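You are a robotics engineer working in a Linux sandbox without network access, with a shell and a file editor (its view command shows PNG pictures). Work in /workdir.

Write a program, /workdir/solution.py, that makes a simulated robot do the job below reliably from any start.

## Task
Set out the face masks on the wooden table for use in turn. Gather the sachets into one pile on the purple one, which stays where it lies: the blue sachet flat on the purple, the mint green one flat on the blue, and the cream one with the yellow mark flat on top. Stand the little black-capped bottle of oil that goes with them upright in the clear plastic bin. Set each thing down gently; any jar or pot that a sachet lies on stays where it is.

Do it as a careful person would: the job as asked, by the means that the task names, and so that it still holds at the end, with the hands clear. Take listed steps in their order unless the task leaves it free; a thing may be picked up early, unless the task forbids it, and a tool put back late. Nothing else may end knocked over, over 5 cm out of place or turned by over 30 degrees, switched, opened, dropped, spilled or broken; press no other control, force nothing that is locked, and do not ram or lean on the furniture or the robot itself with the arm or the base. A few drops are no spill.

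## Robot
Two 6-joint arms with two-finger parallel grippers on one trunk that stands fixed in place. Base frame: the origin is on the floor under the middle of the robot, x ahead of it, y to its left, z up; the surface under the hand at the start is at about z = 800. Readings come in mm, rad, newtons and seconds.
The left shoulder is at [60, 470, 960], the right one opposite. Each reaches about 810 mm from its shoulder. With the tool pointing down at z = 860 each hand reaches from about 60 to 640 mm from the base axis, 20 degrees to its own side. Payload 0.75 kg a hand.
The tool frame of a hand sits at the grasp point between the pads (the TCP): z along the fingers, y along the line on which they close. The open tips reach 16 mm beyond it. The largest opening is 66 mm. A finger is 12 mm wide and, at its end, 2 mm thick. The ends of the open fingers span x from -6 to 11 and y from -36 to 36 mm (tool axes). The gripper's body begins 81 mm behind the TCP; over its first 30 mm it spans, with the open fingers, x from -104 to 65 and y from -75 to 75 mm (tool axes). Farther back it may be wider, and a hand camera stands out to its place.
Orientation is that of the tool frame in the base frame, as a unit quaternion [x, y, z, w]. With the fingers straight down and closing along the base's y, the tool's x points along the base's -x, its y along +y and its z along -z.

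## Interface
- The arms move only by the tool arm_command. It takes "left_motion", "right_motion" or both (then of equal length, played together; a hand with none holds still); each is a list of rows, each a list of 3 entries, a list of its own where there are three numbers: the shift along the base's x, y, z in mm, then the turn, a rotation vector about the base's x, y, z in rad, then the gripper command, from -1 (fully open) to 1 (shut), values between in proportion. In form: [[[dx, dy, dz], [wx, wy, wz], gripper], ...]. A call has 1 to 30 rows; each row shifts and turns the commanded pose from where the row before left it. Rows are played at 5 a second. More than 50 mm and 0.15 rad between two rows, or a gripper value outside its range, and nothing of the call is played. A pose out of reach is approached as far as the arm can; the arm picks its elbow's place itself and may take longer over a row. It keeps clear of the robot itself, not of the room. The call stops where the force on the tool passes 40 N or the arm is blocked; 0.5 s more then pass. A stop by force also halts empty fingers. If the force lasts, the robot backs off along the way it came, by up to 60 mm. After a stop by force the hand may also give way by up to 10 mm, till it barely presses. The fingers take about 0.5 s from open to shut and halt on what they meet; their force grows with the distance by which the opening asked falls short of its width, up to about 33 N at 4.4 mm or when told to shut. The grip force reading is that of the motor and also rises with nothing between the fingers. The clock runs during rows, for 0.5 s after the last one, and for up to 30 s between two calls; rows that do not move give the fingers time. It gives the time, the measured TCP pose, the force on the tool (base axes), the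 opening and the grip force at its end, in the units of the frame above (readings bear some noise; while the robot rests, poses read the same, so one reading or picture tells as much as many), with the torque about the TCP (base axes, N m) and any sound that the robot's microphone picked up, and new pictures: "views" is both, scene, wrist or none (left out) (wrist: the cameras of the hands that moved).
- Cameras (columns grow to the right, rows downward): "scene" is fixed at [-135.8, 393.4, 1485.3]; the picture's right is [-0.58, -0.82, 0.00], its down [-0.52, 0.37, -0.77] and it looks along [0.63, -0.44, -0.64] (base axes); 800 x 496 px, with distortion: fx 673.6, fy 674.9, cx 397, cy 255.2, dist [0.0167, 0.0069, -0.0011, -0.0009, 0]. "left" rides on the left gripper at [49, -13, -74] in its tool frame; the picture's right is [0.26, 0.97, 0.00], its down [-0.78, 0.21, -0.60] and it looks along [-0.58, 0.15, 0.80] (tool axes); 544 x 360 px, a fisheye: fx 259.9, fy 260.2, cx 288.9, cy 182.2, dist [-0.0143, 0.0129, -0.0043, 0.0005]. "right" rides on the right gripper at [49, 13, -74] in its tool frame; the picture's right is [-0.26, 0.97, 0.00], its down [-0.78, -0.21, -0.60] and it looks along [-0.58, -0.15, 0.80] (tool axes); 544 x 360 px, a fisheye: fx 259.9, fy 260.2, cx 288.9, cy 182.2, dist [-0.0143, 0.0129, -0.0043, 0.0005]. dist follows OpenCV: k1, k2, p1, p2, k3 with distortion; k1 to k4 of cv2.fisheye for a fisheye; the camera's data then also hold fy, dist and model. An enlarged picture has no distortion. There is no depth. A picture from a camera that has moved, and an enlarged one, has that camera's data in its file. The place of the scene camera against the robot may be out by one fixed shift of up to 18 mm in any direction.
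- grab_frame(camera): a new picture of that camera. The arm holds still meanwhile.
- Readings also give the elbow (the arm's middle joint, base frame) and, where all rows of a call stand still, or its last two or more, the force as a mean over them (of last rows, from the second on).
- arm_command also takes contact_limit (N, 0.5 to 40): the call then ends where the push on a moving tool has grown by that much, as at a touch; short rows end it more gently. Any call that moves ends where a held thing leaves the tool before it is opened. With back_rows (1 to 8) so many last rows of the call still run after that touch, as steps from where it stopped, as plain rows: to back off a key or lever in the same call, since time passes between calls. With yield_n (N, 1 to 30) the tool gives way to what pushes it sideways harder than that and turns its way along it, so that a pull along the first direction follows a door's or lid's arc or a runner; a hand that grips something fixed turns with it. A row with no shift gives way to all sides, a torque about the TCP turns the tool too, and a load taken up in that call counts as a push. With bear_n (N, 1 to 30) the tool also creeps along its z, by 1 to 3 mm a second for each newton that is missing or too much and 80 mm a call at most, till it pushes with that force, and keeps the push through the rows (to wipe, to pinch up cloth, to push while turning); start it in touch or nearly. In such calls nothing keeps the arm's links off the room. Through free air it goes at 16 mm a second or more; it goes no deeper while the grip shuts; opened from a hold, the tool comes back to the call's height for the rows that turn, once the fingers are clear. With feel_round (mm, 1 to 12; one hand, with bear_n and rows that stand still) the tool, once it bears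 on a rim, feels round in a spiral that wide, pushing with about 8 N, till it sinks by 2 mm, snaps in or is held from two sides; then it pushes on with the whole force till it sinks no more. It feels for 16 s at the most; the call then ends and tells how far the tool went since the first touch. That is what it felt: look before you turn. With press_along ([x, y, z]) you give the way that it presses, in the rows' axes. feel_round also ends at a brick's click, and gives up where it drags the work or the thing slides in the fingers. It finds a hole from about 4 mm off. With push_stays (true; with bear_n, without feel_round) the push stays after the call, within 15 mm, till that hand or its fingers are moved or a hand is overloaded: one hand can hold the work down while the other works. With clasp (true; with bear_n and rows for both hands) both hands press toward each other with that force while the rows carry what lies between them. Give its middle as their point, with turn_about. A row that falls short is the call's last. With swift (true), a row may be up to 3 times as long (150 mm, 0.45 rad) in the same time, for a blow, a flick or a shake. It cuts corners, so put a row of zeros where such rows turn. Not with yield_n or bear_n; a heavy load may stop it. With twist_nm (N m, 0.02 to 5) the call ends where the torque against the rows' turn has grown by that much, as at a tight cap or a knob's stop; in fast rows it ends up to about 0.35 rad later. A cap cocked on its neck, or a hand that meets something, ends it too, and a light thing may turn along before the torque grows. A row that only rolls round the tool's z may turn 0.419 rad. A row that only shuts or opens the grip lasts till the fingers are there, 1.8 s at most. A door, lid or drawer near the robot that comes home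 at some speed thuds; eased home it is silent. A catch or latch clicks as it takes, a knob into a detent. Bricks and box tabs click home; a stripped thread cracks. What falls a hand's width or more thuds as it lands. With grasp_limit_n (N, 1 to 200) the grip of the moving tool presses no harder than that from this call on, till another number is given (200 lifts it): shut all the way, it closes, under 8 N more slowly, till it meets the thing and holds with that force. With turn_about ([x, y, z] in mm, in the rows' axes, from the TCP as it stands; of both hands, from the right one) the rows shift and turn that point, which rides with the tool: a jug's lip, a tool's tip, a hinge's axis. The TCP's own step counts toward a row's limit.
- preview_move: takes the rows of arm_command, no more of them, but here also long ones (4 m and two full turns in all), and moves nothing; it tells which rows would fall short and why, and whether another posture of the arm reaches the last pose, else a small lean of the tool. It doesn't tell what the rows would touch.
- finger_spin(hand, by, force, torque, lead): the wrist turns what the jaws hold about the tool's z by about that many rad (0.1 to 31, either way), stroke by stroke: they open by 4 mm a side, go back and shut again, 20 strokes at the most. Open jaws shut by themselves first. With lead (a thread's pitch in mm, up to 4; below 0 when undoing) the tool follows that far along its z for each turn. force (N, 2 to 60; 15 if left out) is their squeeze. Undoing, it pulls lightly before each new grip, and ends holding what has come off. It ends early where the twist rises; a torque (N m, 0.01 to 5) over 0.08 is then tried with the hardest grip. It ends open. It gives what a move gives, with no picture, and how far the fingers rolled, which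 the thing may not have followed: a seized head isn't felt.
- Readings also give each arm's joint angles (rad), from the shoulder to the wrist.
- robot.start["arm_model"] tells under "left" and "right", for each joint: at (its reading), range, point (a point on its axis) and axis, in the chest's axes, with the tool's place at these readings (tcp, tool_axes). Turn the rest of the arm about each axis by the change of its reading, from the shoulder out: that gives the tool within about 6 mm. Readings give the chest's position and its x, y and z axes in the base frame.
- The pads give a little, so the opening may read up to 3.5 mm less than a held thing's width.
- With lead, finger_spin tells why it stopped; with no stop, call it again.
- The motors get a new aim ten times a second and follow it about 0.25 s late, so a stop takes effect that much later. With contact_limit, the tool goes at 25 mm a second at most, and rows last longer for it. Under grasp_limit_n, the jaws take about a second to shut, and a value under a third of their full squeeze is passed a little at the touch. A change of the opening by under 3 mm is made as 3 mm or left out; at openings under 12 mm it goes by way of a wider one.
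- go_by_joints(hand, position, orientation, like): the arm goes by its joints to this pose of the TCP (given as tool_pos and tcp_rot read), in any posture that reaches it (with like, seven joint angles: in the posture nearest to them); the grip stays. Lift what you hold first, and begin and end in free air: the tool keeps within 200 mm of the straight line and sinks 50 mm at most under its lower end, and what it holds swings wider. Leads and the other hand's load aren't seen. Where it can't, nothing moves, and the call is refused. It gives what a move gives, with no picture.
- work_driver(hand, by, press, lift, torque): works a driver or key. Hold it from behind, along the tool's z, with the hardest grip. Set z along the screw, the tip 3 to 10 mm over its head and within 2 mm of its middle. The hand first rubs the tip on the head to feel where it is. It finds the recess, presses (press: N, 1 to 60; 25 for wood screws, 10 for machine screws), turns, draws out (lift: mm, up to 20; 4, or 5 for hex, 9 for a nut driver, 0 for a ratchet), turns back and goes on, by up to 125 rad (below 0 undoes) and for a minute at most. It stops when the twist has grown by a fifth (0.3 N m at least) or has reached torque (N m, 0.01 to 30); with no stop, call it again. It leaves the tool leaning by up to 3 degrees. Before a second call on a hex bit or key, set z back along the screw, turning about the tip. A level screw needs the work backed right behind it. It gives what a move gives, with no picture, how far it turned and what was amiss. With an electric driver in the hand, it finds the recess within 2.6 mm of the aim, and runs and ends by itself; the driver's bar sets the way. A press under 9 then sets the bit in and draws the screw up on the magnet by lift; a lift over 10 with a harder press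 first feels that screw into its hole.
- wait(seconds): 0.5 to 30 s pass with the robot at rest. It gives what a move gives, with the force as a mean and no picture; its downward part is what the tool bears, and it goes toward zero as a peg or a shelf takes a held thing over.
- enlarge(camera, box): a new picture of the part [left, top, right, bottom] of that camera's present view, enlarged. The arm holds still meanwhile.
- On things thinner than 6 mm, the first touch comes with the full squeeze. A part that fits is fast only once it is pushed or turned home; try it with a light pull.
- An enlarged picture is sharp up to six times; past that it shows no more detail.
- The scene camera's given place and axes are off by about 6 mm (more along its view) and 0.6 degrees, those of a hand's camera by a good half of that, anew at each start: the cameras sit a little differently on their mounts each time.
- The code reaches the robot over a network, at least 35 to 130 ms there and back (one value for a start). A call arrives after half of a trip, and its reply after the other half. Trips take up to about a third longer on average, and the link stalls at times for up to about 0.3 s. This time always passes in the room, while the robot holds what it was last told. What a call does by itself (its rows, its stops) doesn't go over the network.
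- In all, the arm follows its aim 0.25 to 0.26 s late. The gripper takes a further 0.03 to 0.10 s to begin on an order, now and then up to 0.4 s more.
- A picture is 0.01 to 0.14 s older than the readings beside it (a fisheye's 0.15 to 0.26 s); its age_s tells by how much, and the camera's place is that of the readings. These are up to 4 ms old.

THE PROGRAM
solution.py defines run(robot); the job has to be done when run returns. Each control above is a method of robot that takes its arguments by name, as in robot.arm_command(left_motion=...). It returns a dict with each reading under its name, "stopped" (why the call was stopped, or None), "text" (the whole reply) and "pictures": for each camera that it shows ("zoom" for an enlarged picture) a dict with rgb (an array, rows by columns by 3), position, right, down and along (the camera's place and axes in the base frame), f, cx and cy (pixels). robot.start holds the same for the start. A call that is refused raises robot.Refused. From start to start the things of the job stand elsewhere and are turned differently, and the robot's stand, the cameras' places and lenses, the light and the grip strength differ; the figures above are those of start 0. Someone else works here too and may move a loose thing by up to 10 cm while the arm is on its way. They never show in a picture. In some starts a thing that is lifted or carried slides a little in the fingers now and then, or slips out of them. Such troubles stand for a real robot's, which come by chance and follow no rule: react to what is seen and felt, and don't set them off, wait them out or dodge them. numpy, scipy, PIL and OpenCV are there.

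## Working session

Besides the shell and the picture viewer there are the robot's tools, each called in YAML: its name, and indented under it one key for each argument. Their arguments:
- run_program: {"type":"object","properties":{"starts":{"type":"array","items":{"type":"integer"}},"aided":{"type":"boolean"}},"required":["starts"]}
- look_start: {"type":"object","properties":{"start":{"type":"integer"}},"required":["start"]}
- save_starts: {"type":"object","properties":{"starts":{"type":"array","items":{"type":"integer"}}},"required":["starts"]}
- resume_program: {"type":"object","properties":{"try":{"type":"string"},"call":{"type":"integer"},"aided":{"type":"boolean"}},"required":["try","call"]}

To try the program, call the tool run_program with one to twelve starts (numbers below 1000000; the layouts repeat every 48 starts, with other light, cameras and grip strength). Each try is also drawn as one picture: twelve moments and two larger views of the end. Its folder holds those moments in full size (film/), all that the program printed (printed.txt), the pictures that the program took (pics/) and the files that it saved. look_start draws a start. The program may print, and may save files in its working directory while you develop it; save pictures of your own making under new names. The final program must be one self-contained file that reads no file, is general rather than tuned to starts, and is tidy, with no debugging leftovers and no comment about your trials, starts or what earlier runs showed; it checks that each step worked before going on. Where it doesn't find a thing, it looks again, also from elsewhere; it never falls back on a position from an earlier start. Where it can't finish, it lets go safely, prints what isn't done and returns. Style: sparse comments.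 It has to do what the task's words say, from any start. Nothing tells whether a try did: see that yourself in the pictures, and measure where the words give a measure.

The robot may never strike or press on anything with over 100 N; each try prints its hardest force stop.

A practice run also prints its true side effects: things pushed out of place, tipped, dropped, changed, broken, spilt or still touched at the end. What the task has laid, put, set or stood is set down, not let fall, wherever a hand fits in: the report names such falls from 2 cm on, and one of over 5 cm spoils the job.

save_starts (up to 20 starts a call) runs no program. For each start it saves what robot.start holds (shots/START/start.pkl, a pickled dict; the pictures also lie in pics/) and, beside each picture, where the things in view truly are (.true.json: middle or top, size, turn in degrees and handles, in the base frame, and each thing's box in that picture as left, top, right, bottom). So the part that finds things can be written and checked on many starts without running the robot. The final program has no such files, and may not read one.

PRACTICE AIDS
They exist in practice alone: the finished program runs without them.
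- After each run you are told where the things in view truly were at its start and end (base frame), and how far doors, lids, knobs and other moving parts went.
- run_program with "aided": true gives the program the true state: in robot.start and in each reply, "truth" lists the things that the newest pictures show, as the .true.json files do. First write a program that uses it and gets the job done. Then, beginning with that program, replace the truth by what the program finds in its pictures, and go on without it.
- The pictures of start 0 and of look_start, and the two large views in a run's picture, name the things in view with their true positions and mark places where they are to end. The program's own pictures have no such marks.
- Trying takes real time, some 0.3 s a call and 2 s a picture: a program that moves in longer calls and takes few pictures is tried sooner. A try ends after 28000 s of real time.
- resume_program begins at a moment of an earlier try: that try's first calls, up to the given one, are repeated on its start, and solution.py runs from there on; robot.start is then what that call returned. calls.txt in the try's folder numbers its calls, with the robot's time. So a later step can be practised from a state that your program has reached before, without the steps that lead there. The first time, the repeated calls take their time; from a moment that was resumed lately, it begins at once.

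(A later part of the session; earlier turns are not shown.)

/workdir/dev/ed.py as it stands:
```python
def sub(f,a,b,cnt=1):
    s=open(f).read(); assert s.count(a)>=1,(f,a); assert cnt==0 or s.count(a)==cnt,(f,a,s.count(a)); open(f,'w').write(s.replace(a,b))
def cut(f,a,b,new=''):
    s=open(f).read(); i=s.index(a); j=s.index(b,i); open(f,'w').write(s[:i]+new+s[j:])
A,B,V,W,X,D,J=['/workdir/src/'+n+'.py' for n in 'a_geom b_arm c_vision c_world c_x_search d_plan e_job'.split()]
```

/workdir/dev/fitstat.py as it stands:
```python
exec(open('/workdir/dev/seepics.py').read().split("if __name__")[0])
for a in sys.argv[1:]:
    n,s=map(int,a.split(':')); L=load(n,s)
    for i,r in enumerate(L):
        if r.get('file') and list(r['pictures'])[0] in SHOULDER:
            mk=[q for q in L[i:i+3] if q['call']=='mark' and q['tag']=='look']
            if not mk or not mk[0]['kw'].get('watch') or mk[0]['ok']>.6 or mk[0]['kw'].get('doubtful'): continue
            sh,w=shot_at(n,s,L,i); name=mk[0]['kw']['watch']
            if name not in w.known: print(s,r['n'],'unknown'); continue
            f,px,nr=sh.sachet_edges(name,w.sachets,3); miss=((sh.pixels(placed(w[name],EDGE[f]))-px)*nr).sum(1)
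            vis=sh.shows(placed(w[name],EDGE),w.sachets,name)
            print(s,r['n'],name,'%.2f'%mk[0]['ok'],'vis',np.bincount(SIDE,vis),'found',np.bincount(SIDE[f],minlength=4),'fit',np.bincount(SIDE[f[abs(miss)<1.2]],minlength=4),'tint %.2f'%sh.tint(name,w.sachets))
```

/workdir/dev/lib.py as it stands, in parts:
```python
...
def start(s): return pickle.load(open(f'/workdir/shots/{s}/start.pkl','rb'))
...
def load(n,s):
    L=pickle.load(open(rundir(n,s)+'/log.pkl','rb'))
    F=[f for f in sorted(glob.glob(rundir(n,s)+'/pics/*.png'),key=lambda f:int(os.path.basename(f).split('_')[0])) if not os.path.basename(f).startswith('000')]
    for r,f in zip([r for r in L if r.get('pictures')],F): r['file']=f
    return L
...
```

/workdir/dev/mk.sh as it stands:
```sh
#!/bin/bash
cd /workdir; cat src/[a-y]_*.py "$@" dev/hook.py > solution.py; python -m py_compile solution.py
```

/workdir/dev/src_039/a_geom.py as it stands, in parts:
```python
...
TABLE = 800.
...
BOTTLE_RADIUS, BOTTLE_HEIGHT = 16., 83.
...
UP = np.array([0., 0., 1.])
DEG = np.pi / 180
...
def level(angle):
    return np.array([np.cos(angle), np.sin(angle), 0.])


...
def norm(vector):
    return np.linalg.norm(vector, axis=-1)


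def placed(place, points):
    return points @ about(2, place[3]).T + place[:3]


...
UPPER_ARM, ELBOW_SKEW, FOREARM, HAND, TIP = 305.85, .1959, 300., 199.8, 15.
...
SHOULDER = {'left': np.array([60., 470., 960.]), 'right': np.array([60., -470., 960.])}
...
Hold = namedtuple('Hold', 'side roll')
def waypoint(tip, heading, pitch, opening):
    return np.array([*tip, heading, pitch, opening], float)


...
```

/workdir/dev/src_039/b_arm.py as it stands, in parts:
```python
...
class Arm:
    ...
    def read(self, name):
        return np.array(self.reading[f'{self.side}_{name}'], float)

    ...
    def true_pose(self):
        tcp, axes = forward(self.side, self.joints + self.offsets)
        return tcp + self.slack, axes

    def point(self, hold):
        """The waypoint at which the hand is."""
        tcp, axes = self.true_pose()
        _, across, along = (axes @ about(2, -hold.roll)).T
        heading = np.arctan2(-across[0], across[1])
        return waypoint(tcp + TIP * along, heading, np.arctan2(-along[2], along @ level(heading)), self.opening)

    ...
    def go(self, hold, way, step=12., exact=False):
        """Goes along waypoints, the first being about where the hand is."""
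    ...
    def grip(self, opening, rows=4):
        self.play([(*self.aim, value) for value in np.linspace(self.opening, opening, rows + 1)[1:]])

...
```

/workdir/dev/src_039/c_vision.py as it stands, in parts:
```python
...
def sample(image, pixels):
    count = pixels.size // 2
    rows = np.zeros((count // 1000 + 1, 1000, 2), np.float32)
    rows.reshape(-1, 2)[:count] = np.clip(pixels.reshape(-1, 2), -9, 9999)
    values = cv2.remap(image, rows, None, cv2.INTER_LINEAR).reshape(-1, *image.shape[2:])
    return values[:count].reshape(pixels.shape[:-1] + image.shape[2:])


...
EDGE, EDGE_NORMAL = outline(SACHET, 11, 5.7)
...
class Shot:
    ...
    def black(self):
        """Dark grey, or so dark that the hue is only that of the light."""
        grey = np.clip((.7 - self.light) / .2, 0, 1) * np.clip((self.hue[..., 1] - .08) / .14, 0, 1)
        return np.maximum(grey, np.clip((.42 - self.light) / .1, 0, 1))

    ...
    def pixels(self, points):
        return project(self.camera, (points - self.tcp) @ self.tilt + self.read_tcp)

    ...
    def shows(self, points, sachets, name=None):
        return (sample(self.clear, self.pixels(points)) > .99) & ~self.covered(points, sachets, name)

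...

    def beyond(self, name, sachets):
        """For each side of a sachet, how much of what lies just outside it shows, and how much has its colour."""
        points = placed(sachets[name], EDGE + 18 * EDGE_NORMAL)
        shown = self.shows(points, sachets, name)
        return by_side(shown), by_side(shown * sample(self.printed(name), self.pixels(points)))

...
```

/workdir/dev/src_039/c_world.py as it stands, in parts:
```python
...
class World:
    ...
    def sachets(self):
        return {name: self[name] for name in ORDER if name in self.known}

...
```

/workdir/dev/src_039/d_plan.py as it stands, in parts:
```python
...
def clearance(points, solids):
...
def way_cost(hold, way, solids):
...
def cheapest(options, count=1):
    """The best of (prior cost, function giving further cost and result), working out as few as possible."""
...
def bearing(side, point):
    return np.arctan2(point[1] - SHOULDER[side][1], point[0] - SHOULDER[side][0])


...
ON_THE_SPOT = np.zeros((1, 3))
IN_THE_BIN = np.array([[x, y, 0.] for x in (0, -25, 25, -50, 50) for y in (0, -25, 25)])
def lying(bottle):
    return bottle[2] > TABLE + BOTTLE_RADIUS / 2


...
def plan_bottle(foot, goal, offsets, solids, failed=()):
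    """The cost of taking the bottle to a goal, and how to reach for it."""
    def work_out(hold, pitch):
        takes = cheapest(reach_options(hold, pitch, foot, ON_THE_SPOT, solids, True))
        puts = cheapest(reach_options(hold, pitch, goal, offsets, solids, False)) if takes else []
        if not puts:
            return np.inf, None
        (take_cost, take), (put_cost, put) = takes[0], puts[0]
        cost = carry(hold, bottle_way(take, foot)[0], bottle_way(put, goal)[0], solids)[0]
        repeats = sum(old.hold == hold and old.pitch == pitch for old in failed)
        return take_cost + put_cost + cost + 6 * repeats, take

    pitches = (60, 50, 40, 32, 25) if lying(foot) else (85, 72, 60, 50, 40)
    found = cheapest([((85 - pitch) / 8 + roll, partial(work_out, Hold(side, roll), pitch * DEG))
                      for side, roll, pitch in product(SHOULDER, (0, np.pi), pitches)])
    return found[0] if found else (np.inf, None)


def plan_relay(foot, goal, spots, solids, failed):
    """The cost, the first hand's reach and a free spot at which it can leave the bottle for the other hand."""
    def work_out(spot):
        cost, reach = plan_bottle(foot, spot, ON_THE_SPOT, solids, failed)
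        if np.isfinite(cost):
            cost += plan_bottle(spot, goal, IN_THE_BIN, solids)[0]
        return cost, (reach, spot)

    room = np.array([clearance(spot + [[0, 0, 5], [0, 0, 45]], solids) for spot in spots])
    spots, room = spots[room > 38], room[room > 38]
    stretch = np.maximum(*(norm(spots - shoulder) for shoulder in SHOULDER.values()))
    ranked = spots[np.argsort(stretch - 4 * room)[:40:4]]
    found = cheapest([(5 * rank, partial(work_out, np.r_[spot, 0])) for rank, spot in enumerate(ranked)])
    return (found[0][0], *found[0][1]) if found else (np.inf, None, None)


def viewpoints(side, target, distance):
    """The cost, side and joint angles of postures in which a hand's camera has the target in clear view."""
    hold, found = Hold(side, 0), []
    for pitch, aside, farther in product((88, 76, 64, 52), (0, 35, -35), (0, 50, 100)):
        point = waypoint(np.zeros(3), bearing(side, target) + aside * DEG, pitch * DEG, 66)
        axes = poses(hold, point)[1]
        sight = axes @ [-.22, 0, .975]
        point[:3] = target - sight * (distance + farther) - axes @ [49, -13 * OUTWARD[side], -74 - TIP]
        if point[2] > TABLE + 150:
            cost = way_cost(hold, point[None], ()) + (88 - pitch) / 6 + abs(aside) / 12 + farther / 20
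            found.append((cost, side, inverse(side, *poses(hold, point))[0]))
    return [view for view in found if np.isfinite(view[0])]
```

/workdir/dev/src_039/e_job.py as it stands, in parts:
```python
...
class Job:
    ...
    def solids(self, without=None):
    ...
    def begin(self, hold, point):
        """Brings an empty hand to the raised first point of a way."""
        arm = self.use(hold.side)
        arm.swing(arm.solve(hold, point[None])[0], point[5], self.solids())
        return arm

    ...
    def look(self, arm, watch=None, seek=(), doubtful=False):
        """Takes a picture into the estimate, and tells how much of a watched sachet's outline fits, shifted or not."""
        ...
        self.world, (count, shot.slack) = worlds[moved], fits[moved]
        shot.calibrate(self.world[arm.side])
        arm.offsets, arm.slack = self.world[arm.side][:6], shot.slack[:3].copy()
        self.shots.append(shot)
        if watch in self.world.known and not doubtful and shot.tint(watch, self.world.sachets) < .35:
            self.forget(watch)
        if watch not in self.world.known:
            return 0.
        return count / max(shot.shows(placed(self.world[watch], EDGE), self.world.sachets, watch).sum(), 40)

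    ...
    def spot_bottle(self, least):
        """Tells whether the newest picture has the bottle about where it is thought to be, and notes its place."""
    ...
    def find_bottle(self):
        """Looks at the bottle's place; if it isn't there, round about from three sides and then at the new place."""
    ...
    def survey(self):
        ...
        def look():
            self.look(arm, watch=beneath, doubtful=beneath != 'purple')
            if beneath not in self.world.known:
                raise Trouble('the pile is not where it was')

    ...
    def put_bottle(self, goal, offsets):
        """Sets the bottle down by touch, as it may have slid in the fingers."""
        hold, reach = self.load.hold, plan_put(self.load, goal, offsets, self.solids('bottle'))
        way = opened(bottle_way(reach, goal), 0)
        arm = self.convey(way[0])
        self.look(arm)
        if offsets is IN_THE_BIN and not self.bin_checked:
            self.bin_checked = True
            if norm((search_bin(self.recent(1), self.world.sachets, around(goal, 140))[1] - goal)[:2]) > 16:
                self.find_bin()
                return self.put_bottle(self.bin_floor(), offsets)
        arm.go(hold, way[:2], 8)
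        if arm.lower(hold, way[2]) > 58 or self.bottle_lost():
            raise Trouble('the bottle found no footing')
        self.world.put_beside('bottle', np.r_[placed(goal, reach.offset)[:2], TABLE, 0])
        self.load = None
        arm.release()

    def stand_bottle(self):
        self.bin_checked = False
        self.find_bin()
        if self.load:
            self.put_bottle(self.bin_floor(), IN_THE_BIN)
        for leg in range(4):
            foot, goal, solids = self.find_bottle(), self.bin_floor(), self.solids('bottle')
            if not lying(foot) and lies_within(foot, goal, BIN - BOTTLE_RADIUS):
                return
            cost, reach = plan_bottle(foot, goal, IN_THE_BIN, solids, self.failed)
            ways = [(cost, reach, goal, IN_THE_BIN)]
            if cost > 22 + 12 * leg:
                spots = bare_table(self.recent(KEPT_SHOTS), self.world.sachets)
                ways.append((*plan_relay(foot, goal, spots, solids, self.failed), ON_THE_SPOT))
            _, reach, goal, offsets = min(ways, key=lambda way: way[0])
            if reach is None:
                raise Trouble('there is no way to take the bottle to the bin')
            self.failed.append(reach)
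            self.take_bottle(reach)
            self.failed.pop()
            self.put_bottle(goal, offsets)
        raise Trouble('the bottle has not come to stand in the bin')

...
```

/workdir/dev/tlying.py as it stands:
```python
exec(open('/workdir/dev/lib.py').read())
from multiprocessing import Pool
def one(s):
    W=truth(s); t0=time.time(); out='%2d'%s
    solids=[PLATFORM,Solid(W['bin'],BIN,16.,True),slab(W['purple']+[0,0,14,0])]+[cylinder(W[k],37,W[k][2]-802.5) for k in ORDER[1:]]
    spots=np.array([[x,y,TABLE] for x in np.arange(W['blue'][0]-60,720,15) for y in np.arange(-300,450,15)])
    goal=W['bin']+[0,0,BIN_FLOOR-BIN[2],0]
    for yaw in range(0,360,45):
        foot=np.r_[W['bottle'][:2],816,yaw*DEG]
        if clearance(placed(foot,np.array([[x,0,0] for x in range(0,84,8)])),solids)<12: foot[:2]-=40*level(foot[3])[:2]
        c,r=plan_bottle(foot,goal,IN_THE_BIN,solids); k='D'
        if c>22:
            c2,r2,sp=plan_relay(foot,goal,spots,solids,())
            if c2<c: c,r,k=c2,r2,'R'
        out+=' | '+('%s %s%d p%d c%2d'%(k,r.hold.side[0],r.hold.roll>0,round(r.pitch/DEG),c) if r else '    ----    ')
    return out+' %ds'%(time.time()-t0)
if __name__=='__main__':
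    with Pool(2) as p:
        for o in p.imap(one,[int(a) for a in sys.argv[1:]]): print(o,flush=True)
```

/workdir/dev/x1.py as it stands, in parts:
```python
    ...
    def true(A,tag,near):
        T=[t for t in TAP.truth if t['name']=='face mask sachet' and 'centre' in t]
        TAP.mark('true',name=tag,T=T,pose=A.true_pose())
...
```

View /workdir/view/a.png

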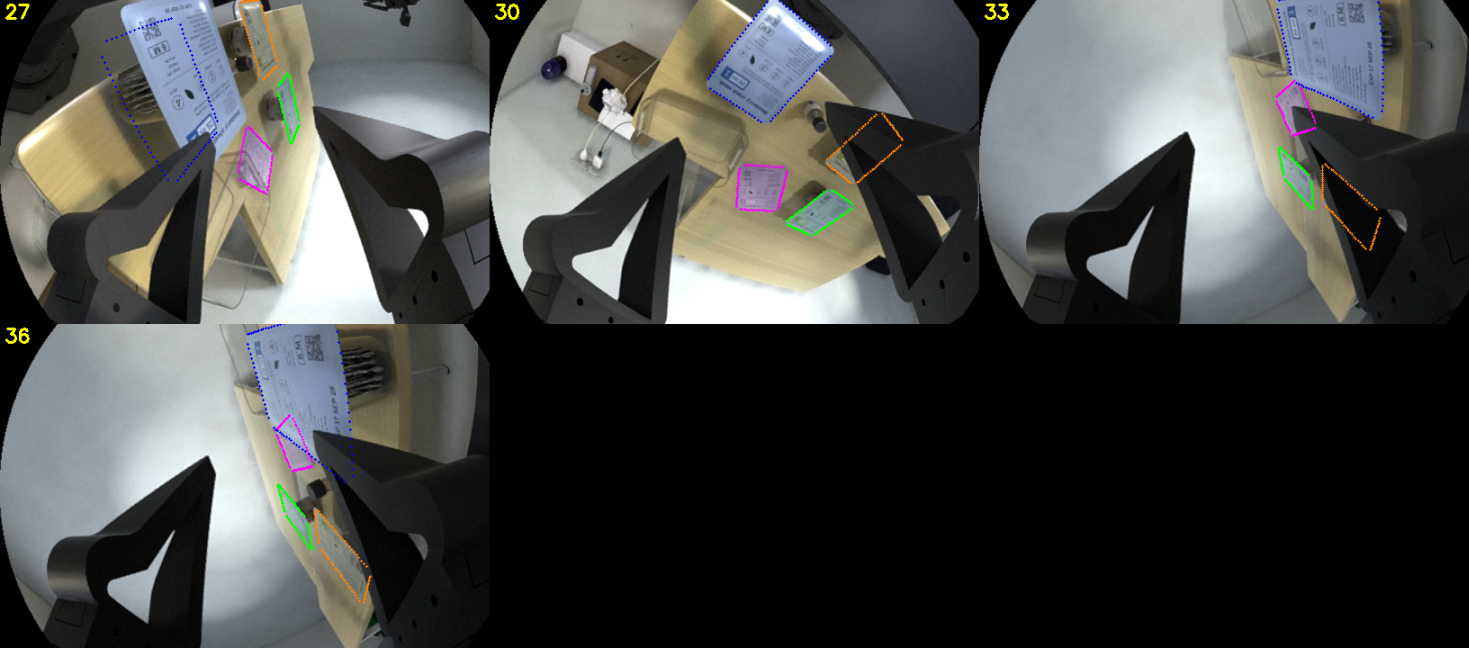

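```bash
cd /workdir; export OMP_NUM_THREADS=1 OPENBLAS_NUM_THREADS=1; cat > /tmp/e.py <<'E'
exec(open('dev/ed.py').read())
sub(V,'''    def beyond(self, name, sachets):''','''    def open_edge(self, name, sachets):
        """How many points of a sachet's outline could show, being neither hidden nor in front of the dark robot."""
        points = placed(sachets[name], EDGE + 4 * EDGE_NORMAL)
        return self.shows(points, sachets, name) @ (1 - sample(self.black(), self.pixels(points)))

    def beyond(self, name, sachets):''')
sub(J,'''        return count / max(shot.shows(placed(self.world[watch], EDGE), self.world.sachets, watch).sum(), 40)''','''        return count / max(shot.open_edge(watch, self.world.sachets), 36)''')
E
python /tmp/e.py; sed -i "s/'tint %.2f'%sh.tint(name,w.sachets))/'tint %.2f'%sh.tint(name,w.sachets),'new %.2f'%((abs(miss)<1.2).sum()\/max(sh.open_edge(name,w.sachets),36)))/" dev/fitstat.py; python dev/fitstat.py 40:323 40:318 40:311 35:208 | sed 's/vis.*tint/tint/'; sed -n 60,90p dev/lib.py
```

```text
323 33 blue 0.45 tint 0.81 new 0.53
323 98 cream 0.36 tint 0.95 new 0.58
323 104 cream 0.31 tint 0.96 new 0.50
323 110 cream 0.43 tint 0.95 new 0.69
323 113 cream 0.55 tint 0.98 new 0.79
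318 98 mint 0.52 tint 0.54 new 0.56
318 101 cream 0.48 tint 0.94 new 0.78
318 104 cream 0.59 tint 0.97 new 0.81
311 28 blue 0.45 tint 0.83 new 0.60
311 92 cream 0.53 tint 0.96 new 0.86
311 95 cream 0.55 tint 0.98 new 0.77
208 93 mint 0.49 tint 0.51 new 0.56
208 127 cream 0.49 tint 0.76 new 0.68
    elbow,wrist,axes=links(hold.side,j); tcp=wrist+HAND*axes[...,2]
    finger=FINGER+np.multiply.outer(way[:,5]/2,[0,1,0])[:,None]
    fingers=np.concatenate([finger,finger*[1,-1,1]],1)@np.swapaxes(axes,1,2)+tcp[:,None]; body=BODY[hold.side]@np.swapaxes(axes,1,2)+tcp[:,None]
    m=np.minimum(j-LOW,HIGH-j).min(0)
    return 'jump %.2f span %d q5 %.2f lim %.2f(j%d) table %d body %d fing %d arm %d'%(np.abs(np.diff(j,axis=0)).max() if len(j)>1 else 0,span.max(),j[:,4].min(),m.min(),m.argmin(),body[...,2].min()-TABLE,clearance(body,solids),clearance(fingers,solids),clearance(np.linspace(wrist,elbow,8)-40*UP,solids))
def scene(s,n='blue'):
    W=truth(s); i=ORDER.index(n)
    base=[PLATFORM,cylinder(W['bottle'],16,83),Solid(W['bin'],BIN,15.)]+[slab(W[k]) for k in ORDER[i+1:]]
    st={k:cylinder(W[k],37,W[k][2]-802.5) for k in ORDER[1:]}
    return W,base+[v for k,v in st.items() if k!=n],base+list(st.values())
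def replay(n,s):
    job=Job.__new__(Job); job.world,job.shots,job.hints,job.stands,job.piled=World(),[],{},{},['purple']
    for r,last,nx in shots_of(n,s):
        sd=list(r['pictures'])[0]; arm=FakeArm(sd,last); arm.shoot=lambda: Shot(pic(n,s,r),arm)
        job.look(arm,seek=ORDER if len(job.shots)<7 else ())
        yield job,job.shots[-1],r
```

```bash
cd /workdir; cat dev/only_bottle.py dev/nobottle.py; cat dev/seefilm.py; cat dev/calls.py; python - <<'E'
import json
for t in json.load(open('shots/0/pics/000_scene.true.json'))['things']:
    if 'bottle' in t['name'] or t['name']=='lid': print(t)
E
```

```text
def _do(self):
    self.use('left'); self.survey()
    for i in range(2):
        try: return self.stand_bottle()
        except Trouble as e:
            print('T:',e)
            if 'where it was' not in str(e): return
Job.do=_do
_play=Arm.play
def play(self,aims,openings,**o):
    if o or not(15<self.read('width')<33 and max(openings)==0): return _play(self,aims,openings,**o)
    for i in range(0,len(aims),2):
        w=self.read('width'); _play(self,aims[i:i+2],openings[i:i+2])
        if abs(self.read('width')-w)>.6: print('<w %.1f at z %.0f>'%(self.read('width'),self.read('tool_pos')[2]),end=' ')
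Arm.play=play

Job.stand_bottle=lambda self: None
exec(open('/workdir/dev/lib.py').read())
n,s=sys.argv[1:3]; F=sorted(glob.glob(rundir(n,s)+'/film/*.png')); ims=[]
for k in sys.argv[3:]:
    im=cv2.imread(F[int(k)])[:,:,::-1].copy(); cv2.putText(im,os.path.basename(F[int(k)]),(5,20),0,.6,(255,255,0),2); ims.append(im)
show(ims,'b',2,.8,1.3)
exec(open('/workdir/dev/lib.py').read())
n,s,a,b=map(int,sys.argv[1:5]); sd=sys.argv[5]
for r in load(n,s):
    if a<=r['n']<=b and sd+'_tool_pos' in r:
        M=r['kw'].get(sd+'_motion',[]); R=Rotation.from_quat(r[sd+'_tcp_rot']).as_matrix()
        print(r['n'],r['call'][:4],len(M),'t%.1f'%r['time'],np.round(r[sd+'_tool_pos']),'p%d'%np.degrees(np.arcsin(-R[2,2])),'F',np.round(r[sd+'_ft_force']),'w',r[sd+'_width'],r[sd+'_finger_force'],np.round(np.sum([x[0] for x in M],0)) if M else '',(r['stopped'] or '')[:70],*[l[:90] for l in r['text'].split('\n') if 'sound' in l or 'hear' in l])
{'name': 'oil dropper bottle', 'centre': [400.0, 64.0, 840.0], 'size': [32.0, 32.0, 80.0], 'yaw': -90.0, 'tilt': 0, 'foot_top_z': [800.0, 880.0], 'box': [359, 315, 384, 355]}
{'name': 'lid', 'centre': [400.0, 64.0, 874.0], 'size': [24.0, 24.0, 18.0], 'yaw': -90.0, 'tilt': 0, 'foot_top_z': [865.0, 883.0], 'box': [361, 298, 379, 319]}
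```

```bash
cd /workdir; cat > dev/pivot.py <<'E'


def _do(self):
    robot=self.arms['left'].robot
    self.survey(); foot=self.find_bottle()
    side='right' if foot[1]<60 else 'left'
    hold=Hold(side,0); h=bearing(side,foot)
    def at(z,pitch,op):
        along=level(h)*np.cos(pitch*DEG)-UP*np.sin(pitch*DEG)
        return waypoint(np.r_[self.world['bottle'][:2],TABLE+z]+TIP*along,h,pitch*DEG,op)
    arm=self.begin(hold,at(200,85,50)); self.look(arm); self.spot_bottle(.3)
    arm.go(hold,np.array([at(200,85,50),at(120,85,50)]),exact=True); self.look(arm); self.spot_bottle(.3)
    arm.go(hold,np.array([at(120,85,50),at(73,85,50)]),8,exact=True)
    def tell(tag):
        r=robot.grab_frame(camera='scene'); T=[t for t in r['truth'] if t['name']=='oil dropper bottle']
        if not T: r=robot.grab_frame(camera=side); T=[t for t in r['truth'] if t['name']=='oil dropper bottle']
        print(tag,'w',arm.read('width'),'F',arm.read('finger_force'),[(t['centre'],t.get('tilt')) for t in T],arm.true_pose()[0].round(),'p%d'%(arm.point(hold)[4]/DEG))
    arm.grip(30)
    def limit(n):
        arm.reading=robot.arm_command(**{side+'_motion':[[[0,0,0],[0,0,0],1.]]*6},grasp_limit_n=n); arm.opening=0.
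    limit(12); tell('12')
    arm.go(hold,np.array([at(73,85,0),at(95,85,0)]),8); tell('up')
    arm.go(hold,np.array([at(95,85,0),at(95,45,0)]),8); tell('pitched')
    for n in (8,6,4,3,2,1.5,1):
        limit(n); tell(n)
        if arm.read('width')<10: break
    return []
Job.do=_do
E
dev/mk.sh dev/pivot.py
```

```text
(no output)
```

run_program:
  starts: [26,20]
  aided: true

```text
start 26: the program ran to its end; ended at 80 s after 54 calls; force stops 0; side effects: oil bottle tipped; oil bottle is still touched; oil bottle/cap is still touched; picture: runs/041_start26/film.png
truly, at the start (base frame, mm): oil dropper bottle middle [400.0, 149.0, 840.0], turned -90.0 degrees; clear organiser bin top [530.0, -41.0, 803.0], turned 0.0 degrees; face mask sachet middle [370.0, 9.0, 897.0], turned -90.0 degrees; face mask sachet middle [593.0, 180.0, 802.0], turned -56.0 degrees; face mask sachet middle [580.0, 359.0, 855.0], turned -90.0 degrees; face mask sachet middle [380.0, 289.0, 855.0], turned -90.0 degrees; cotton bud pot middle [370.0, 9.0, 847.0], turned -90.0 degrees; lid middle [400.0, 149.0, 874.0], turned -90.0 degrees; clay mask jar middle [380.0, 289.0, 825.0], turned -90.0 degrees; clear organiser bin middle [530.0, -41.0, 837.0], turned 0.0 degrees; face cream jar middle [580.0, 359.0, 825.0], turned -90.0 degrees
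truly, at the end (base frame, mm): oil dropper bottle middle [415.0, 137.0, 871.0], turned -97.0 degrees; clear organiser bin top [530.0, -41.0, 803.0], turned 0.0 degrees; face mask sachet middle [370.0, 9.0, 897.0], turned -90.0 degrees; face mask sachet middle [593.0, 180.0, 802.0], turned -56.0 degrees; face mask sachet middle [580.0, 359.0, 855.0], turned -90.0 degrees; face mask sachet middle [380.0, 289.0, 855.0], turned -90.0 degrees; lid middle [398.0, 153.0, 897.0], turned -97.0 degrees; cotton bud pot middle [370.0, 9.0, 847.0], turned -90.0 degrees; clay mask jar middle [380.0, 289.0, 825.0], turned -90.0 degrees; clear organiser bin middle [530.0, -41.0, 837.0], turned 0.0 degrees; face cream jar middle [580.0, 359.0, 825.0], turned -90.0 degrees; dial middle [-50.0, -720.0, 868.0], turned to 0.0 degrees (shut 0.0, open 355.0)
truly, parts that move: dial turns from 0 (shut) to 355 (open) degrees: 0 at the start, 0 to 0 on the way, 0 at the end
12 w 24.0 F 12.3 [([400.0, 149.0, 840.0], 0)] [401. 150. 869.] p85
up w 22.2 F 11.6 [([401.0, 147.0, 862.0], 1)] [403. 149. 894.] p84
pitched w 22.2 F 11.1 [([414.0, 136.0, 870.0], 41)] [401. 151. 893.] p45
8 w 22.2 F 8.7 [([415.0, 136.0, 871.0], 41)] [402. 150. 895.] p45
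6 w 22.4 F 6.3 [([415.0, 137.0, 871.0], 41)] [401. 151. 894.] p45
4 w 22.6 F 3.8 [([415.0, 137.0, 871.0], 41)] [401. 151. 895.] p45
3 w 22.6 F 4.2 [([415.0, 137.0, 871.0], 41)] [401. 151. 895.] p45
2 w 22.6 F 2.3 [([415.0, 137.0, 871.0], 41)] [401. 151. 895.] p45
1.5 w 22.6 F 1.9 [([415.0, 137.0, 871.0], 41)] [401. 151. 895.] p45
1 w 22.6 F 2.4 [([415.0, 137.0, 871.0], 41)] [401. 151. 895.] p45
Done: the sachets are piled and the bottle stands in the bin.
M203

start 20: the program ran to its end; ended at 102 s after 61 calls; force stops 0; side effects: oil bottle tipped; oil bottle/cap is still touched; picture: runs/041_start20/film.png
truly, at the start (base frame, mm): oil dropper bottle middle [344.0, -10.0, 840.0], turned -90.0 degrees; clear organiser bin top [506.0, -200.0, 803.0], turned 69.0 degrees; face mask sachet middle [314.0, -150.0, 897.0], turned -90.0 degrees; face mask sachet middle [546.0, 29.0, 802.0], turned -33.0 degrees; face mask sachet middle [524.0, 200.0, 855.0], turned -90.0 degrees; face mask sachet middle [324.0, 130.0, 855.0], turned -90.0 degrees; cotton bud pot middle [314.0, -150.0, 847.0], turned -90.0 degrees; lid middle [344.0, -10.0, 874.0], turned -90.0 degrees; clay mask jar middle [324.0, 130.0, 825.0], turned -90.0 degrees; clear organiser bin middle [506.0, -200.0, 837.0], turned 69.0 degrees; face cream jar middle [524.0, 200.0, 825.0], turned -90.0 degrees
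truly, at the end (base frame, mm): oil dropper bottle middle [367.0, 14.0, 851.0], turned -82.0 degrees; clear organiser bin top [506.0, -200.0, 803.0], turned 69.0 degrees; face mask sachet middle [314.0, -150.0, 897.0], turned -90.0 degrees; face mask sachet middle [546.0, 29.0, 802.0], turned -33.0 degrees; face mask sachet middle [524.0, 200.0, 855.0], turned -90.0 degrees; face mask sachet middle [324.0, 130.0, 855.0], turned -90.0 degrees; lid middle [356.0, -5.0, 878.0], turned -82.0 degrees; lid middle [324.0, 130.0, 848.0], turned -90.0 degrees; cotton bud pot middle [314.0, -150.0, 847.0], turned -90.0 degrees; clay mask jar middle [324.0, 130.0, 825.0], turned -90.0 degrees; clear organiser bin middle [506.0, -200.0, 837.0], turned 69.0 degrees; lid middle [524.0, 200.0, 848.0], turned -90.0 degrees; face cream jar middle [524.0, 200.0, 825.0], turned -90.0 degrees
12 w 26.4 F 9.8 [([349.0, -14.0, 841.0], 5)] [350.  -5. 870.] p85
up w 23.1 F 9.2 [([351.0, -13.0, 840.0], 0)] [351.  -5. 894.] p85
pitched w 23.1 F 9.6 [([367.0, 14.0, 848.0], 40)] [350.  -6. 892.] p45
8 w 23.1 F 10.3 [([367.0, 14.0, 849.0], 40)] [350.  -6. 893.] p45
6 w 23.2 F 6.9 [([367.0, 14.0, 849.0], 40)] [350.  -6. 894.] p45
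4 w 23.3 F 3.4 [([367.0, 14.0, 850.0], 40)] [350.  -6. 894.] p45
3 w 23.3 F 4.2 [([367.0, 14.0, 850.0], 40)] [350.  -6. 895.] p45
2 w 23.3 F 4.0 [([367.0, 14.0, 850.0], 40)] [350.  -6. 895.] p45
1.5 w 23.3 F 3.9 [([367.0, 14.0, 851.0], 40)] [350.  -6. 895.] p45
1 w 23.3 F 3.3 [([367.0, 14.0, 851.0], 40)] [350.  -6. 895.] p45
Done: the sachets are piled and the bottle stands in the bin.
M221
```

```bash
cd /workdir; export OMP_NUM_THREADS=1 OPENBLAS_NUM_THREADS=1; cat > /tmp/e.py <<'E'
exec(open('dev/ed.py').read())
sub(D,'''    pitches = (60, 50, 40, 32, 25) if lying(foot) else (85, 72, 60, 50, 40)
    found = cheapest([((85 - pitch) / 8 + roll, partial(work_out, Hold(side, roll), pitch * DEG))
                      for side, roll, pitch in product(SHOULDER, (0, np.pi), pitches)])
''','''    pitches = (0, -15, 15, -30, 30) if lying(goal) else (60, 50, 40, 32, 25) if lying(foot) else (85, 72, 60, 50, 40)
    found = cheapest([(1.5 * rank + roll, partial(work_out, Hold(side, roll), pitch * DEG))
                      for side, roll, (rank, pitch) in product(SHOULDER, (0, np.pi), enumerate(pitches))])
''')
cut(D,'def plan_relay(','def viewpoints(','''def plan_relay(foot, goal, spots, solids, failed):
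    """The cost, a reach and a free place at which to leave the bottle: for the other hand, or, if fallen, turned."""
    def work_out(stop, onward, offsets):
        cost, reach = plan_bottle(foot, stop, ON_THE_SPOT, solids, failed)
        if np.isfinite(cost):
            cost += plan_bottle(stop, onward, offsets, solids)[0]
        return cost, (reach, stop)

    room = np.array([clearance(spot + [[0, 0, 5], [0, 0, 45]], solids) for spot in spots])
    spots, room = spots[room > 38], room[room > 38]
    stretch = np.maximum(*(norm(spots - shoulder) for shoulder in SHOULDER.values()))
    options = []
    for rank, spot in enumerate(spots[np.argsort(stretch - 4 * room)[:40:4]]):
        options.append((5 * rank, partial(work_out, np.r_[spot, 0], goal, IN_THE_BIN)))
        for yaw in np.array([180, 135, 225, 90, 270]) * DEG if lying(foot) else ():
            stop = np.r_[spot + BOTTLE_RADIUS * UP - BOTTLE_HEIGHT / 2 * level(yaw), yaw]
            options.append((5 * rank + 40, partial(work_out, stop, np.r_[spot, 0], ON_THE_SPOT)))
    found = cheapest(options)
    return (found[0][0], *found[0][1]) if found else (np.inf, None, None)


''')
sub(J,'''np.r_[placed(goal, reach.offset)[:2], TABLE, 0])''','''np.r_[placed(goal, reach.offset), goal[3]])''')
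sub(J,'for leg in range(4):','for leg in range(5):')
E
python /tmp/e.py; sed -i "s/if c2<c: c,r,k=c2,r2,'R'/if c2<c: c,r,k=c2,r2,('T%d'%round(sp[3]\/DEG) if lying(sp) else 'R')/" dev/tlying.py; time python dev/tlying.py 0 5 20 26 34 41
```

```text
 0 | T135 l1 p0 c72 | R l0 p32 c14 | T90 l0 p15 c56 | R l0 p32 c53 | R l0 p40 c12 | T135 l1 p0 c55 | T135 l1 p0 c57 | T225 l0 p-15 c69 40s
 5 | T90 r0 p-15 c53 | R l0 p32 c 8 | T90 l0 p0 c51 | R l0 p32 c23 | R r1 p50 c11 | T225 l0 p-15 c53 | T90 r0 p0 c54 | T90 r0 p-15 c54 16s
20 | T90 r0 p0 c53 | R l0 p32 c 8 | T90 l0 p0 c51 | R l0 p32 c23 | R r1 p50 c13 | T225 l0 p-15 c54 | T90 r0 p0 c54 | T90 r0 p-15 c54 16s
26 | T180 l0 p15 c58 | R l0 p40 c22 | T180 l0 p15 c58 | T90 l1 p0 c61 | R l0 p40 c20 | T90 l1 p0 c63 | T90 l1 p0 c64 | T270 l0 p-15 c66 31s
34 | T135 l1 p0 c58 | R l0 p32 c28 | T90 l0 p15 c51 | T135 l1 p0 c57 | R l0 p40 c20 | T135 l1 p0 c59 | T135 l1 p0 c60 | T90 l0 p0 c73 32s
41 | T270 r0 p0 c49 | T270 r0 p0 c50 | T270 r0 p0 c50 | R r0 p25 c20 | R r0 p32 c 8 | T270 r1 p0 c52 | T270 r0 p0 c50 | T270 r0 p0 c53 18s
real	1m23.179s
user	2m34.218s
sys	0m0.090s
```

```bash
cd /workdir; cat > dev/topple.py <<'E'


_sb=Job.stand_bottle
def _stand(self):
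    if not getattr(self,'toppled',0):
        self.toppled=1
        foot=self.find_bottle(); rng=np.random.default_rng(int(abs(self.arms['left'].robot.start['left_ft_force'][0]*1e3+foot[0]*77+foot[1]*1234)))
        for k in range(40):
            yaw=rng.uniform(0,2*np.pi); side=rng.choice(['left','right']); hold=Hold(str(side),0); h=bearing(hold.side,foot)
            P=lambda d,z: waypoint(np.r_[foot[:2],TABLE+z]+d*level(yaw),h,85*DEG,0)
            way=np.array([P(-35,190),P(-35,62),P(28,62),P(28,190)])
            if way_cost(hold,way,self.solids('bottle'))<12: break
        arm=self.begin(hold,way[0]); arm.go(hold,way[:2],exact=True); arm.go(hold,way[1:3],5); arm.go(hold,way[2:]); arm.grip(66)
        print('\nTOPPLE %d'%(yaw/DEG),end=' ')
    _sb(self)
Job.stand_bottle=_stand
_fb=Job.find_bottle
def _find(self):
    r=_fb(self); T=[t for t in TAP.truth or [] if t['name']=='oil dropper bottle']
    mid=r[:3]+(40*level(r[3]) if lying(r) else 40*UP)
    print('[%s %s err %s #%d]'%('L%d'%(r[3]/DEG) if lying(r) else 'S',mid[:2].round(),(mid-T[0]['centre']).round() if T else '?',TAP.n),end=' '); return r
Job.find_bottle=_find
E
dev/mk.sh dev/spy.py dev/topple.py
```

```text
(no output)
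```

run_program:
  starts: [41,42,45,47,26,20]
  aided: true

```text
start 41: the program ran to its end; ended at 619 s after 374 calls; force stops 0; side effects: oil bottle tipped; picture: runs/042_start41/film.png
truly, at the start (base frame, mm): oil dropper bottle middle [383.0, -60.0, 840.0], turned -90.0 degrees; clear organiser bin top [526.0, -259.0, 803.0], turned -158.0 degrees; face mask sachet middle [353.0, -200.0, 897.0], turned -90.0 degrees; face mask sachet middle [586.0, -9.0, 802.0], turned -142.0 degrees; face mask sachet middle [563.0, 150.0, 855.0], turned -90.0 degrees; face mask sachet middle [363.0, 80.0, 855.0], turned -90.0 degrees; clay mask jar middle [363.0, 80.0, 825.0], turned -90.0 degrees; lid middle [383.0, -60.0, 874.0], turned -90.0 degrees; cotton bud pot middle [353.0, -200.0, 847.0], turned -90.0 degrees; face cream jar middle [563.0, 150.0, 825.0], turned -90.0 degrees; clear organiser bin middle [526.0, -259.0, 837.0], turned -158.0 degrees
truly, at the end (base frame, mm): oil dropper bottle middle [342.0, -269.0, 16.0], turned 88.0 degrees; clear organiser bin top [526.0, -259.0, 803.0], turned -158.0 degrees; face mask sachet middle [598.0, -23.0, 807.0]; face mask sachet middle [586.0, -9.0, 802.0], turned -142.0 degrees; face mask sachet middle [597.0, -24.0, 810.0]; face mask sachet middle [594.0, -9.0, 814.0]; cotton bud pot middle [353.0, -199.0, 847.0], turned -90.0 degrees; dial middle [0.0, -770.0, 868.0], turned to 0.0 degrees (shut 0.0, open 355.0)
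truly, parts that move: dial turns from 0 (shut) to 355 (open) degrees: 0 at the start, 0 to 0 on the way, 0 at the end
views 6
bl ru f90 p20 w1.8/1 w2.2/1 >+31 p47/48 s0 (-1 -11 t-11) 
mi lu f90 p20 w2.2/2 w2.2/2 >-52 p47/48 s20 (3 -2 t-4) 
cr lu f90 p20 w1.8/2 w2.5/0 T0.20 >-32 p47/48 s20 (-4 8 t8) [S [382. -52.] err [-0.  8.  0.] #140] 
TOPPLE 248 Setback: the bottle is not to be seen
@195 Setback: the bottle is not to be seen
@254 Setback: the bottle is not to be seen
@314 Setback: the bottle is not to be seen
@373 Not done: the bottle does not stand in the bin
M250

start 42: the program ran to its end; ended at 406 s after 239 calls; force stops 0; side effects: none; picture: runs/042_start42/film.png
truly, at the start (base frame, mm): oil dropper bottle middle [400.0, 155.0, 840.0], turned -90.0 degrees; clear organiser bin top [517.0, -124.0, 803.0], turned 86.0 degrees; face mask sachet middle [370.0, 15.0, 897.0], turned -90.0 degrees; face mask sachet middle [618.0, 98.0, 802.0], turned -87.0 degrees; face mask sachet middle [580.0, 365.0, 855.0], turned -90.0 degrees; face mask sachet middle [380.0, 295.0, 855.0], turned -90.0 degrees; cotton bud pot middle [370.0, 15.0, 847.0], turned -90.0 degrees; lid middle [400.0, 155.0, 874.0], turned -90.0 degrees; clay mask jar middle [380.0, 295.0, 825.0], turned -90.0 degrees; clear organiser bin middle [517.0, -124.0, 837.0], turned 86.0 degrees
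truly, at the end (base frame, mm): oil dropper bottle middle [507.0, -122.0, 843.0], turned 175.0 degrees; clear organiser bin top [517.0, -124.0, 803.0], turned 86.0 degrees; face mask sachet middle [625.0, 97.0, 807.0]; face mask sachet middle [618.0, 98.0, 802.0], turned -87.0 degrees; face mask sachet middle [619.0, 98.0, 811.0]; face mask sachet middle [616.0, 99.0, 815.0]; lid middle [380.0, 295.0, 848.0], turned -90.0 degrees; clay mask jar middle [380.0, 295.0, 825.0], turned -90.0 degrees; lid middle [580.0, 364.0, 848.0], turned -90.0 degrees; face cream jar middle [580.0, 364.0, 825.0], turned -90.0 degrees; dial middle [-50.0, -720.0, 868.0], turned to 0.0 degrees (shut 0.0, open 355.0)
truly, parts that move: dial turns from 0 (shut) to 355 (open) degrees: 0 at the start, 0 to 0 on the way, 0 at the end
views 6
bl lu f102 p20 w1.3/2 w2.0/3 >-65 p38/39 s0 (3 5 t13) 
mi lu f90 p20 w2.0/1 w2.0/1 >-74 p38/39 s0 (-2 -3 t-6) 
cr lu f90 p20 w1.3/2 w1.7/1 >-74 p38/39 s0 (-2 -2 t-4) [S [400. 148.] err [ 0. -8.  0.] #134] 
TOPPLE 17 [L32 [441. 194.] err [ 1. -9.  0.] #165] 
bottle l p32 w31.0 w30.7 dz-1 [S [320. -68.] err [-4. -4.  0.] #202] 
bottle r p85 w30.0 w30.0 dz-3 [S [ 502. -128.] err [-4. -6. -3.] #238] Done: the sachets are piled and the bottle stands in the bin.
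M251

start 45: the program ran to its end; ended at 444 s after 240 calls; force stops 0; side effects: oil bottle tipped; picture: runs/042_start45/film.png
truly, at the start (base frame, mm): oil dropper bottle middle [350.0, 25.0, 840.0], turned -90.0 degrees; clear organiser bin top [480.0, -165.0, 803.0], turned 0.0 degrees; face mask sachet middle [320.0, -115.0, 897.0], turned -90.0 degrees; face mask sachet middle [585.0, 68.0, 802.0], turned -155.0 degrees; face mask sachet middle [530.0, 235.0, 855.0], turned -90.0 degrees; face mask sachet middle [330.0, 165.0, 855.0], turned -90.0 degrees; clay mask jar middle [330.0, 165.0, 825.0], turned -90.0 degrees; cotton bud pot middle [320.0, -115.0, 847.0], turned -90.0 degrees; lid middle [350.0, 25.0, 874.0], turned -90.0 degrees; face cream jar middle [530.0, 235.0, 825.0], turned -90.0 degrees; clear organiser bin middle [480.0, -165.0, 837.0], turned 0.0 degrees
truly, at the end (base frame, mm): oil dropper bottle middle [296.0, 122.0, 815.0], turned -95.0 degrees; clear organiser bin top [480.0, -165.0, 803.0], turned 0.0 degrees; face mask sachet middle [580.0, 77.0, 807.0]; face mask sachet middle [585.0, 68.0, 802.0], turned -155.0 degrees; face mask sachet middle [577.0, 78.0, 811.0]; face mask sachet middle [577.0, 79.0, 815.0]
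views 5
bl ru f90 p20 w1.9/1 w1.4/1 >+26 p38/39 s20 (0 9 t11) 
mi lu f90 p20 w1.0/33 w1.4/2 >-37 p57/58 s0 (-6 3 t1) 
cr lu f90 p20 w1.8/2 w1.6/2 >-17 p47/48 s0 (-7 5 t9) [S [342.  32.] err [-8.  8.  0.] #131] 
TOPPLE 159 Setback: the bottle is not to be seen
@188 [L176 [288. 128.] err [-8.  6.  1.] #211] Setback: there is no way to take the bottle to the bin
@211 [L176 [288. 128.] err [-8.  6.  1.] #225] Setback: there is no way to take the bottle to the bin
@225 [L176 [290. 128.] err [-6.  6.  1.] #239] Setback: there is no way to take the bottle to the bin
@239 Not done: the bottle does not stand in the bin
M249

start 47: the program ran to its end; ended at 614 s after 374 calls; force stops 0; side effects: oil bottle tipped; picture: runs/042_start47/film.png
truly, at the start (base frame, mm): oil dropper bottle middle [350.0, 182.0, 840.0], turned -90.0 degrees; clear organiser bin top [454.0, -113.0, 803.0], turned 76.0 degrees; face mask sachet middle [320.0, 42.0, 897.0], turned -90.0 degrees; face mask sachet middle [515.0, 195.0, 802.0], turned -64.0 degrees; face mask sachet middle [530.0, 392.0, 855.0], turned -90.0 degrees; face mask sachet middle [330.0, 322.0, 855.0], turned -90.0 degrees; cotton bud pot middle [320.0, 42.0, 847.0], turned -90.0 degrees; lid middle [350.0, 182.0, 874.0], turned -90.0 degrees; clear organiser bin middle [454.0, -113.0, 837.0], turned 76.0 degrees; clay mask jar middle [330.0, 322.0, 825.0], turned -90.0 degrees; face cream jar middle [530.0, 392.0, 825.0], turned -90.0 degrees
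truly, at the end (base frame, mm): oil dropper bottle middle [299.0, 224.0, 816.0], turned -149.0 degrees; clear organiser bin top [454.0, -113.0, 803.0], turned 76.0 degrees; face mask sachet middle [518.0, 197.0, 807.0]; face mask sachet middle [515.0, 195.0, 802.0], turned -64.0 degrees; face mask sachet middle [517.0, 203.0, 811.0]; face mask sachet middle [515.0, 203.0, 815.0]; lid middle [330.0, 322.0, 848.0], turned -90.0 degrees; clay mask jar middle [330.0, 322.0, 825.0], turned -90.0 degrees; lid middle [530.0, 392.0, 848.0], turned -90.0 degrees; face cream jar middle [530.0, 392.0, 825.0], turned -90.0 degrees; lid middle [282.0, 253.0, 816.0], turned -149.0 degrees
views 8
bl ld f0 p20 w1.6/0 >+59 p57/68 s0 (4 0 t0) 
mi lu f90 p20 w1.6/1 w1.6/1 >-71 p38/68 s0 (-5 4 t3) 
cr lu f90 p20 w1.6/0 w2.0/1 >-61 p38/68 s0 (-6 1 t-7) [S [345. 185.] err [-5.  3.  0.] #137] 
TOPPLE 128 Setback: the bottle is not to be seen
@193 Setback: the bottle is not to be seen
@252 Setback: the bottle is not to be seen
@311 Setback: the bottle is not to be seen
@372 Not done: the bottle does not stand in the bin
M251

start 26: the program ran to its end; ended at 357 s after 214 calls; force stops 0; side effects: oil bottle tipped; picture: runs/042_start26/film.png
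truly, at the start (base frame, mm): oil dropper bottle middle [400.0, 149.0, 840.0], turned -90.0 degrees; clear organiser bin top [530.0, -41.0, 803.0], turned 0.0 degrees; face mask sachet middle [370.0, 9.0, 897.0], turned -90.0 degrees; face mask sachet middle [593.0, 180.0, 802.0], turned -56.0 degrees; face mask sachet middle [580.0, 359.0, 855.0], turned -90.0 degrees; face mask sachet middle [380.0, 289.0, 855.0], turned -90.0 degrees; cotton bud pot middle [370.0, 9.0, 847.0], turned -90.0 degrees; lid middle [400.0, 149.0, 874.0], turned -90.0 degrees; clay mask jar middle [380.0, 289.0, 825.0], turned -90.0 degrees; clear organiser bin middle [530.0, -41.0, 837.0], turned 0.0 degrees; face cream jar middle [580.0, 359.0, 825.0], turned -90.0 degrees
truly, at the end (base frame, mm): oil dropper bottle middle [439.0, 83.0, 816.0], turned 61.0 degrees; clear organiser bin top [530.0, -41.0, 803.0], turned 0.0 degrees; face mask sachet middle [601.0, 187.0, 807.0]; face mask sachet middle [593.0, 180.0, 802.0], turned -56.0 degrees; face mask sachet middle [596.0, 183.0, 811.0]; face mask sachet middle [597.0, 182.0, 815.0]; lid middle [380.0, 289.0, 848.0], turned -90.0 degrees; clay mask jar middle [380.0, 289.0, 825.0], turned -90.0 degrees; lid middle [580.0, 359.0, 848.0], turned -90.0 degrees; face cream jar middle [580.0, 359.0, 825.0], turned -90.0 degrees; dial middle [-50.0, -720.0, 868.0], turned to 0.0 degrees (shut 0.0, open 355.0)
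truly, parts that move: dial turns from 0 (shut) to 355 (open) degrees: 0 at the start, 0 to 0 on the way, 0 at the end
views 6
bl ld f0 p20 w1.4/6 ~39 >+22 p47/48 s0 o12 ~43 (1 7 t2) 
mi lu f90 p20 w1.8/0 w1.9/0 >-58 p47/48 s0 (-1 -1 t-5) 
cr lu f90 p20 w1.8/0 w2.6/0 >-58 p38/39 s0 (0 2 t3) [S [402. 152.] err [2. 4. 0.] #138] 
TOPPLE 335 [L328 [444.  86.] err [5. 3. 0.] #171] Setback: there is no way to take the bottle to the bin
@171 [L336 [439.  84.] err [0. 1. 0.] #185] Setback: there is no way to take the bottle to the bin
@185 [L336 [442.  84.] err [3. 1. 0.] #199] Setback: there is no way to take the bottle to the bin
@199 [L336 [442.  84.] err [3. 1. 0.] #213] Setback: there is no way to take the bottle to the bin
@213 Not done: the bottle does not stand in the bin
M249

start 20: the program ran to its end; ended at 447 s after 240 calls; force stops 0; side effects: oil bottle tipped; picture: runs/042_start20/film.png
truly, at the start (base frame, mm): oil dropper bottle middle [344.0, -10.0, 840.0], turned -90.0 degrees; clear organiser bin top [506.0, -200.0, 803.0], turned 69.0 degrees; face mask sachet middle [314.0, -150.0, 897.0], turned -90.0 degrees; face mask sachet middle [546.0, 29.0, 802.0], turned -33.0 degrees; face mask sachet middle [524.0, 200.0, 855.0], turned -90.0 degrees; face mask sachet middle [324.0, 130.0, 855.0], turned -90.0 degrees; cotton bud pot middle [314.0, -150.0, 847.0], turned -90.0 degrees; lid middle [344.0, -10.0, 874.0], turned -90.0 degrees; clay mask jar middle [324.0, 130.0, 825.0], turned -90.0 degrees; clear organiser bin middle [506.0, -200.0, 837.0], turned 69.0 degrees; face cream jar middle [524.0, 200.0, 825.0], turned -90.0 degrees
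truly, at the end (base frame, mm): oil dropper bottle middle [280.0, -66.0, 817.0], turned -30.0 degrees; clear organiser bin top [506.0, -200.0, 803.0], turned 69.0 degrees; face mask sachet middle [546.0, 31.0, 807.0]; face mask sachet middle [546.0, 29.0, 802.0], turned -33.0 degrees; face mask sachet middle [552.0, 32.0, 811.0]; face mask sachet middle [553.0, 31.0, 815.0]
views 8
bl ru f90 p20 w1.6/0 w1.9/1 >+25 p47/48 s0 (3 3 t5) 
mi lu f90 p20 w2.0/3 w2.0/2 >-52 p57/58 s0 (1 5 t10) 
cr lu f90 p20 w1.2/0 w1.2/1 >-22 p47/48 s0 (2 2 t0) [S [348.  -8.] err [4. 2. 0.] #141] 
TOPPLE 210 [L200 [287. -59.] err [ 7.  7. -1.] #172] Setback: there is no way to take the bottle to the bin
@172 [L200 [287. -59.] err [ 7.  7. -1.] #196] Setback: there is no way to take the bottle to the bin
@196 [L216 [290. -66.] err [10. -0. -1.] #208] 
bottle l p-30 Setback: the left arm cannot take up a planned pose
@213 [L200 [287. -59.] err [ 7.  7. -1.] #239] Setback: there is no way to take the bottle to the bin
@239 Not done: the bottle does not stand in the bin
M248
```

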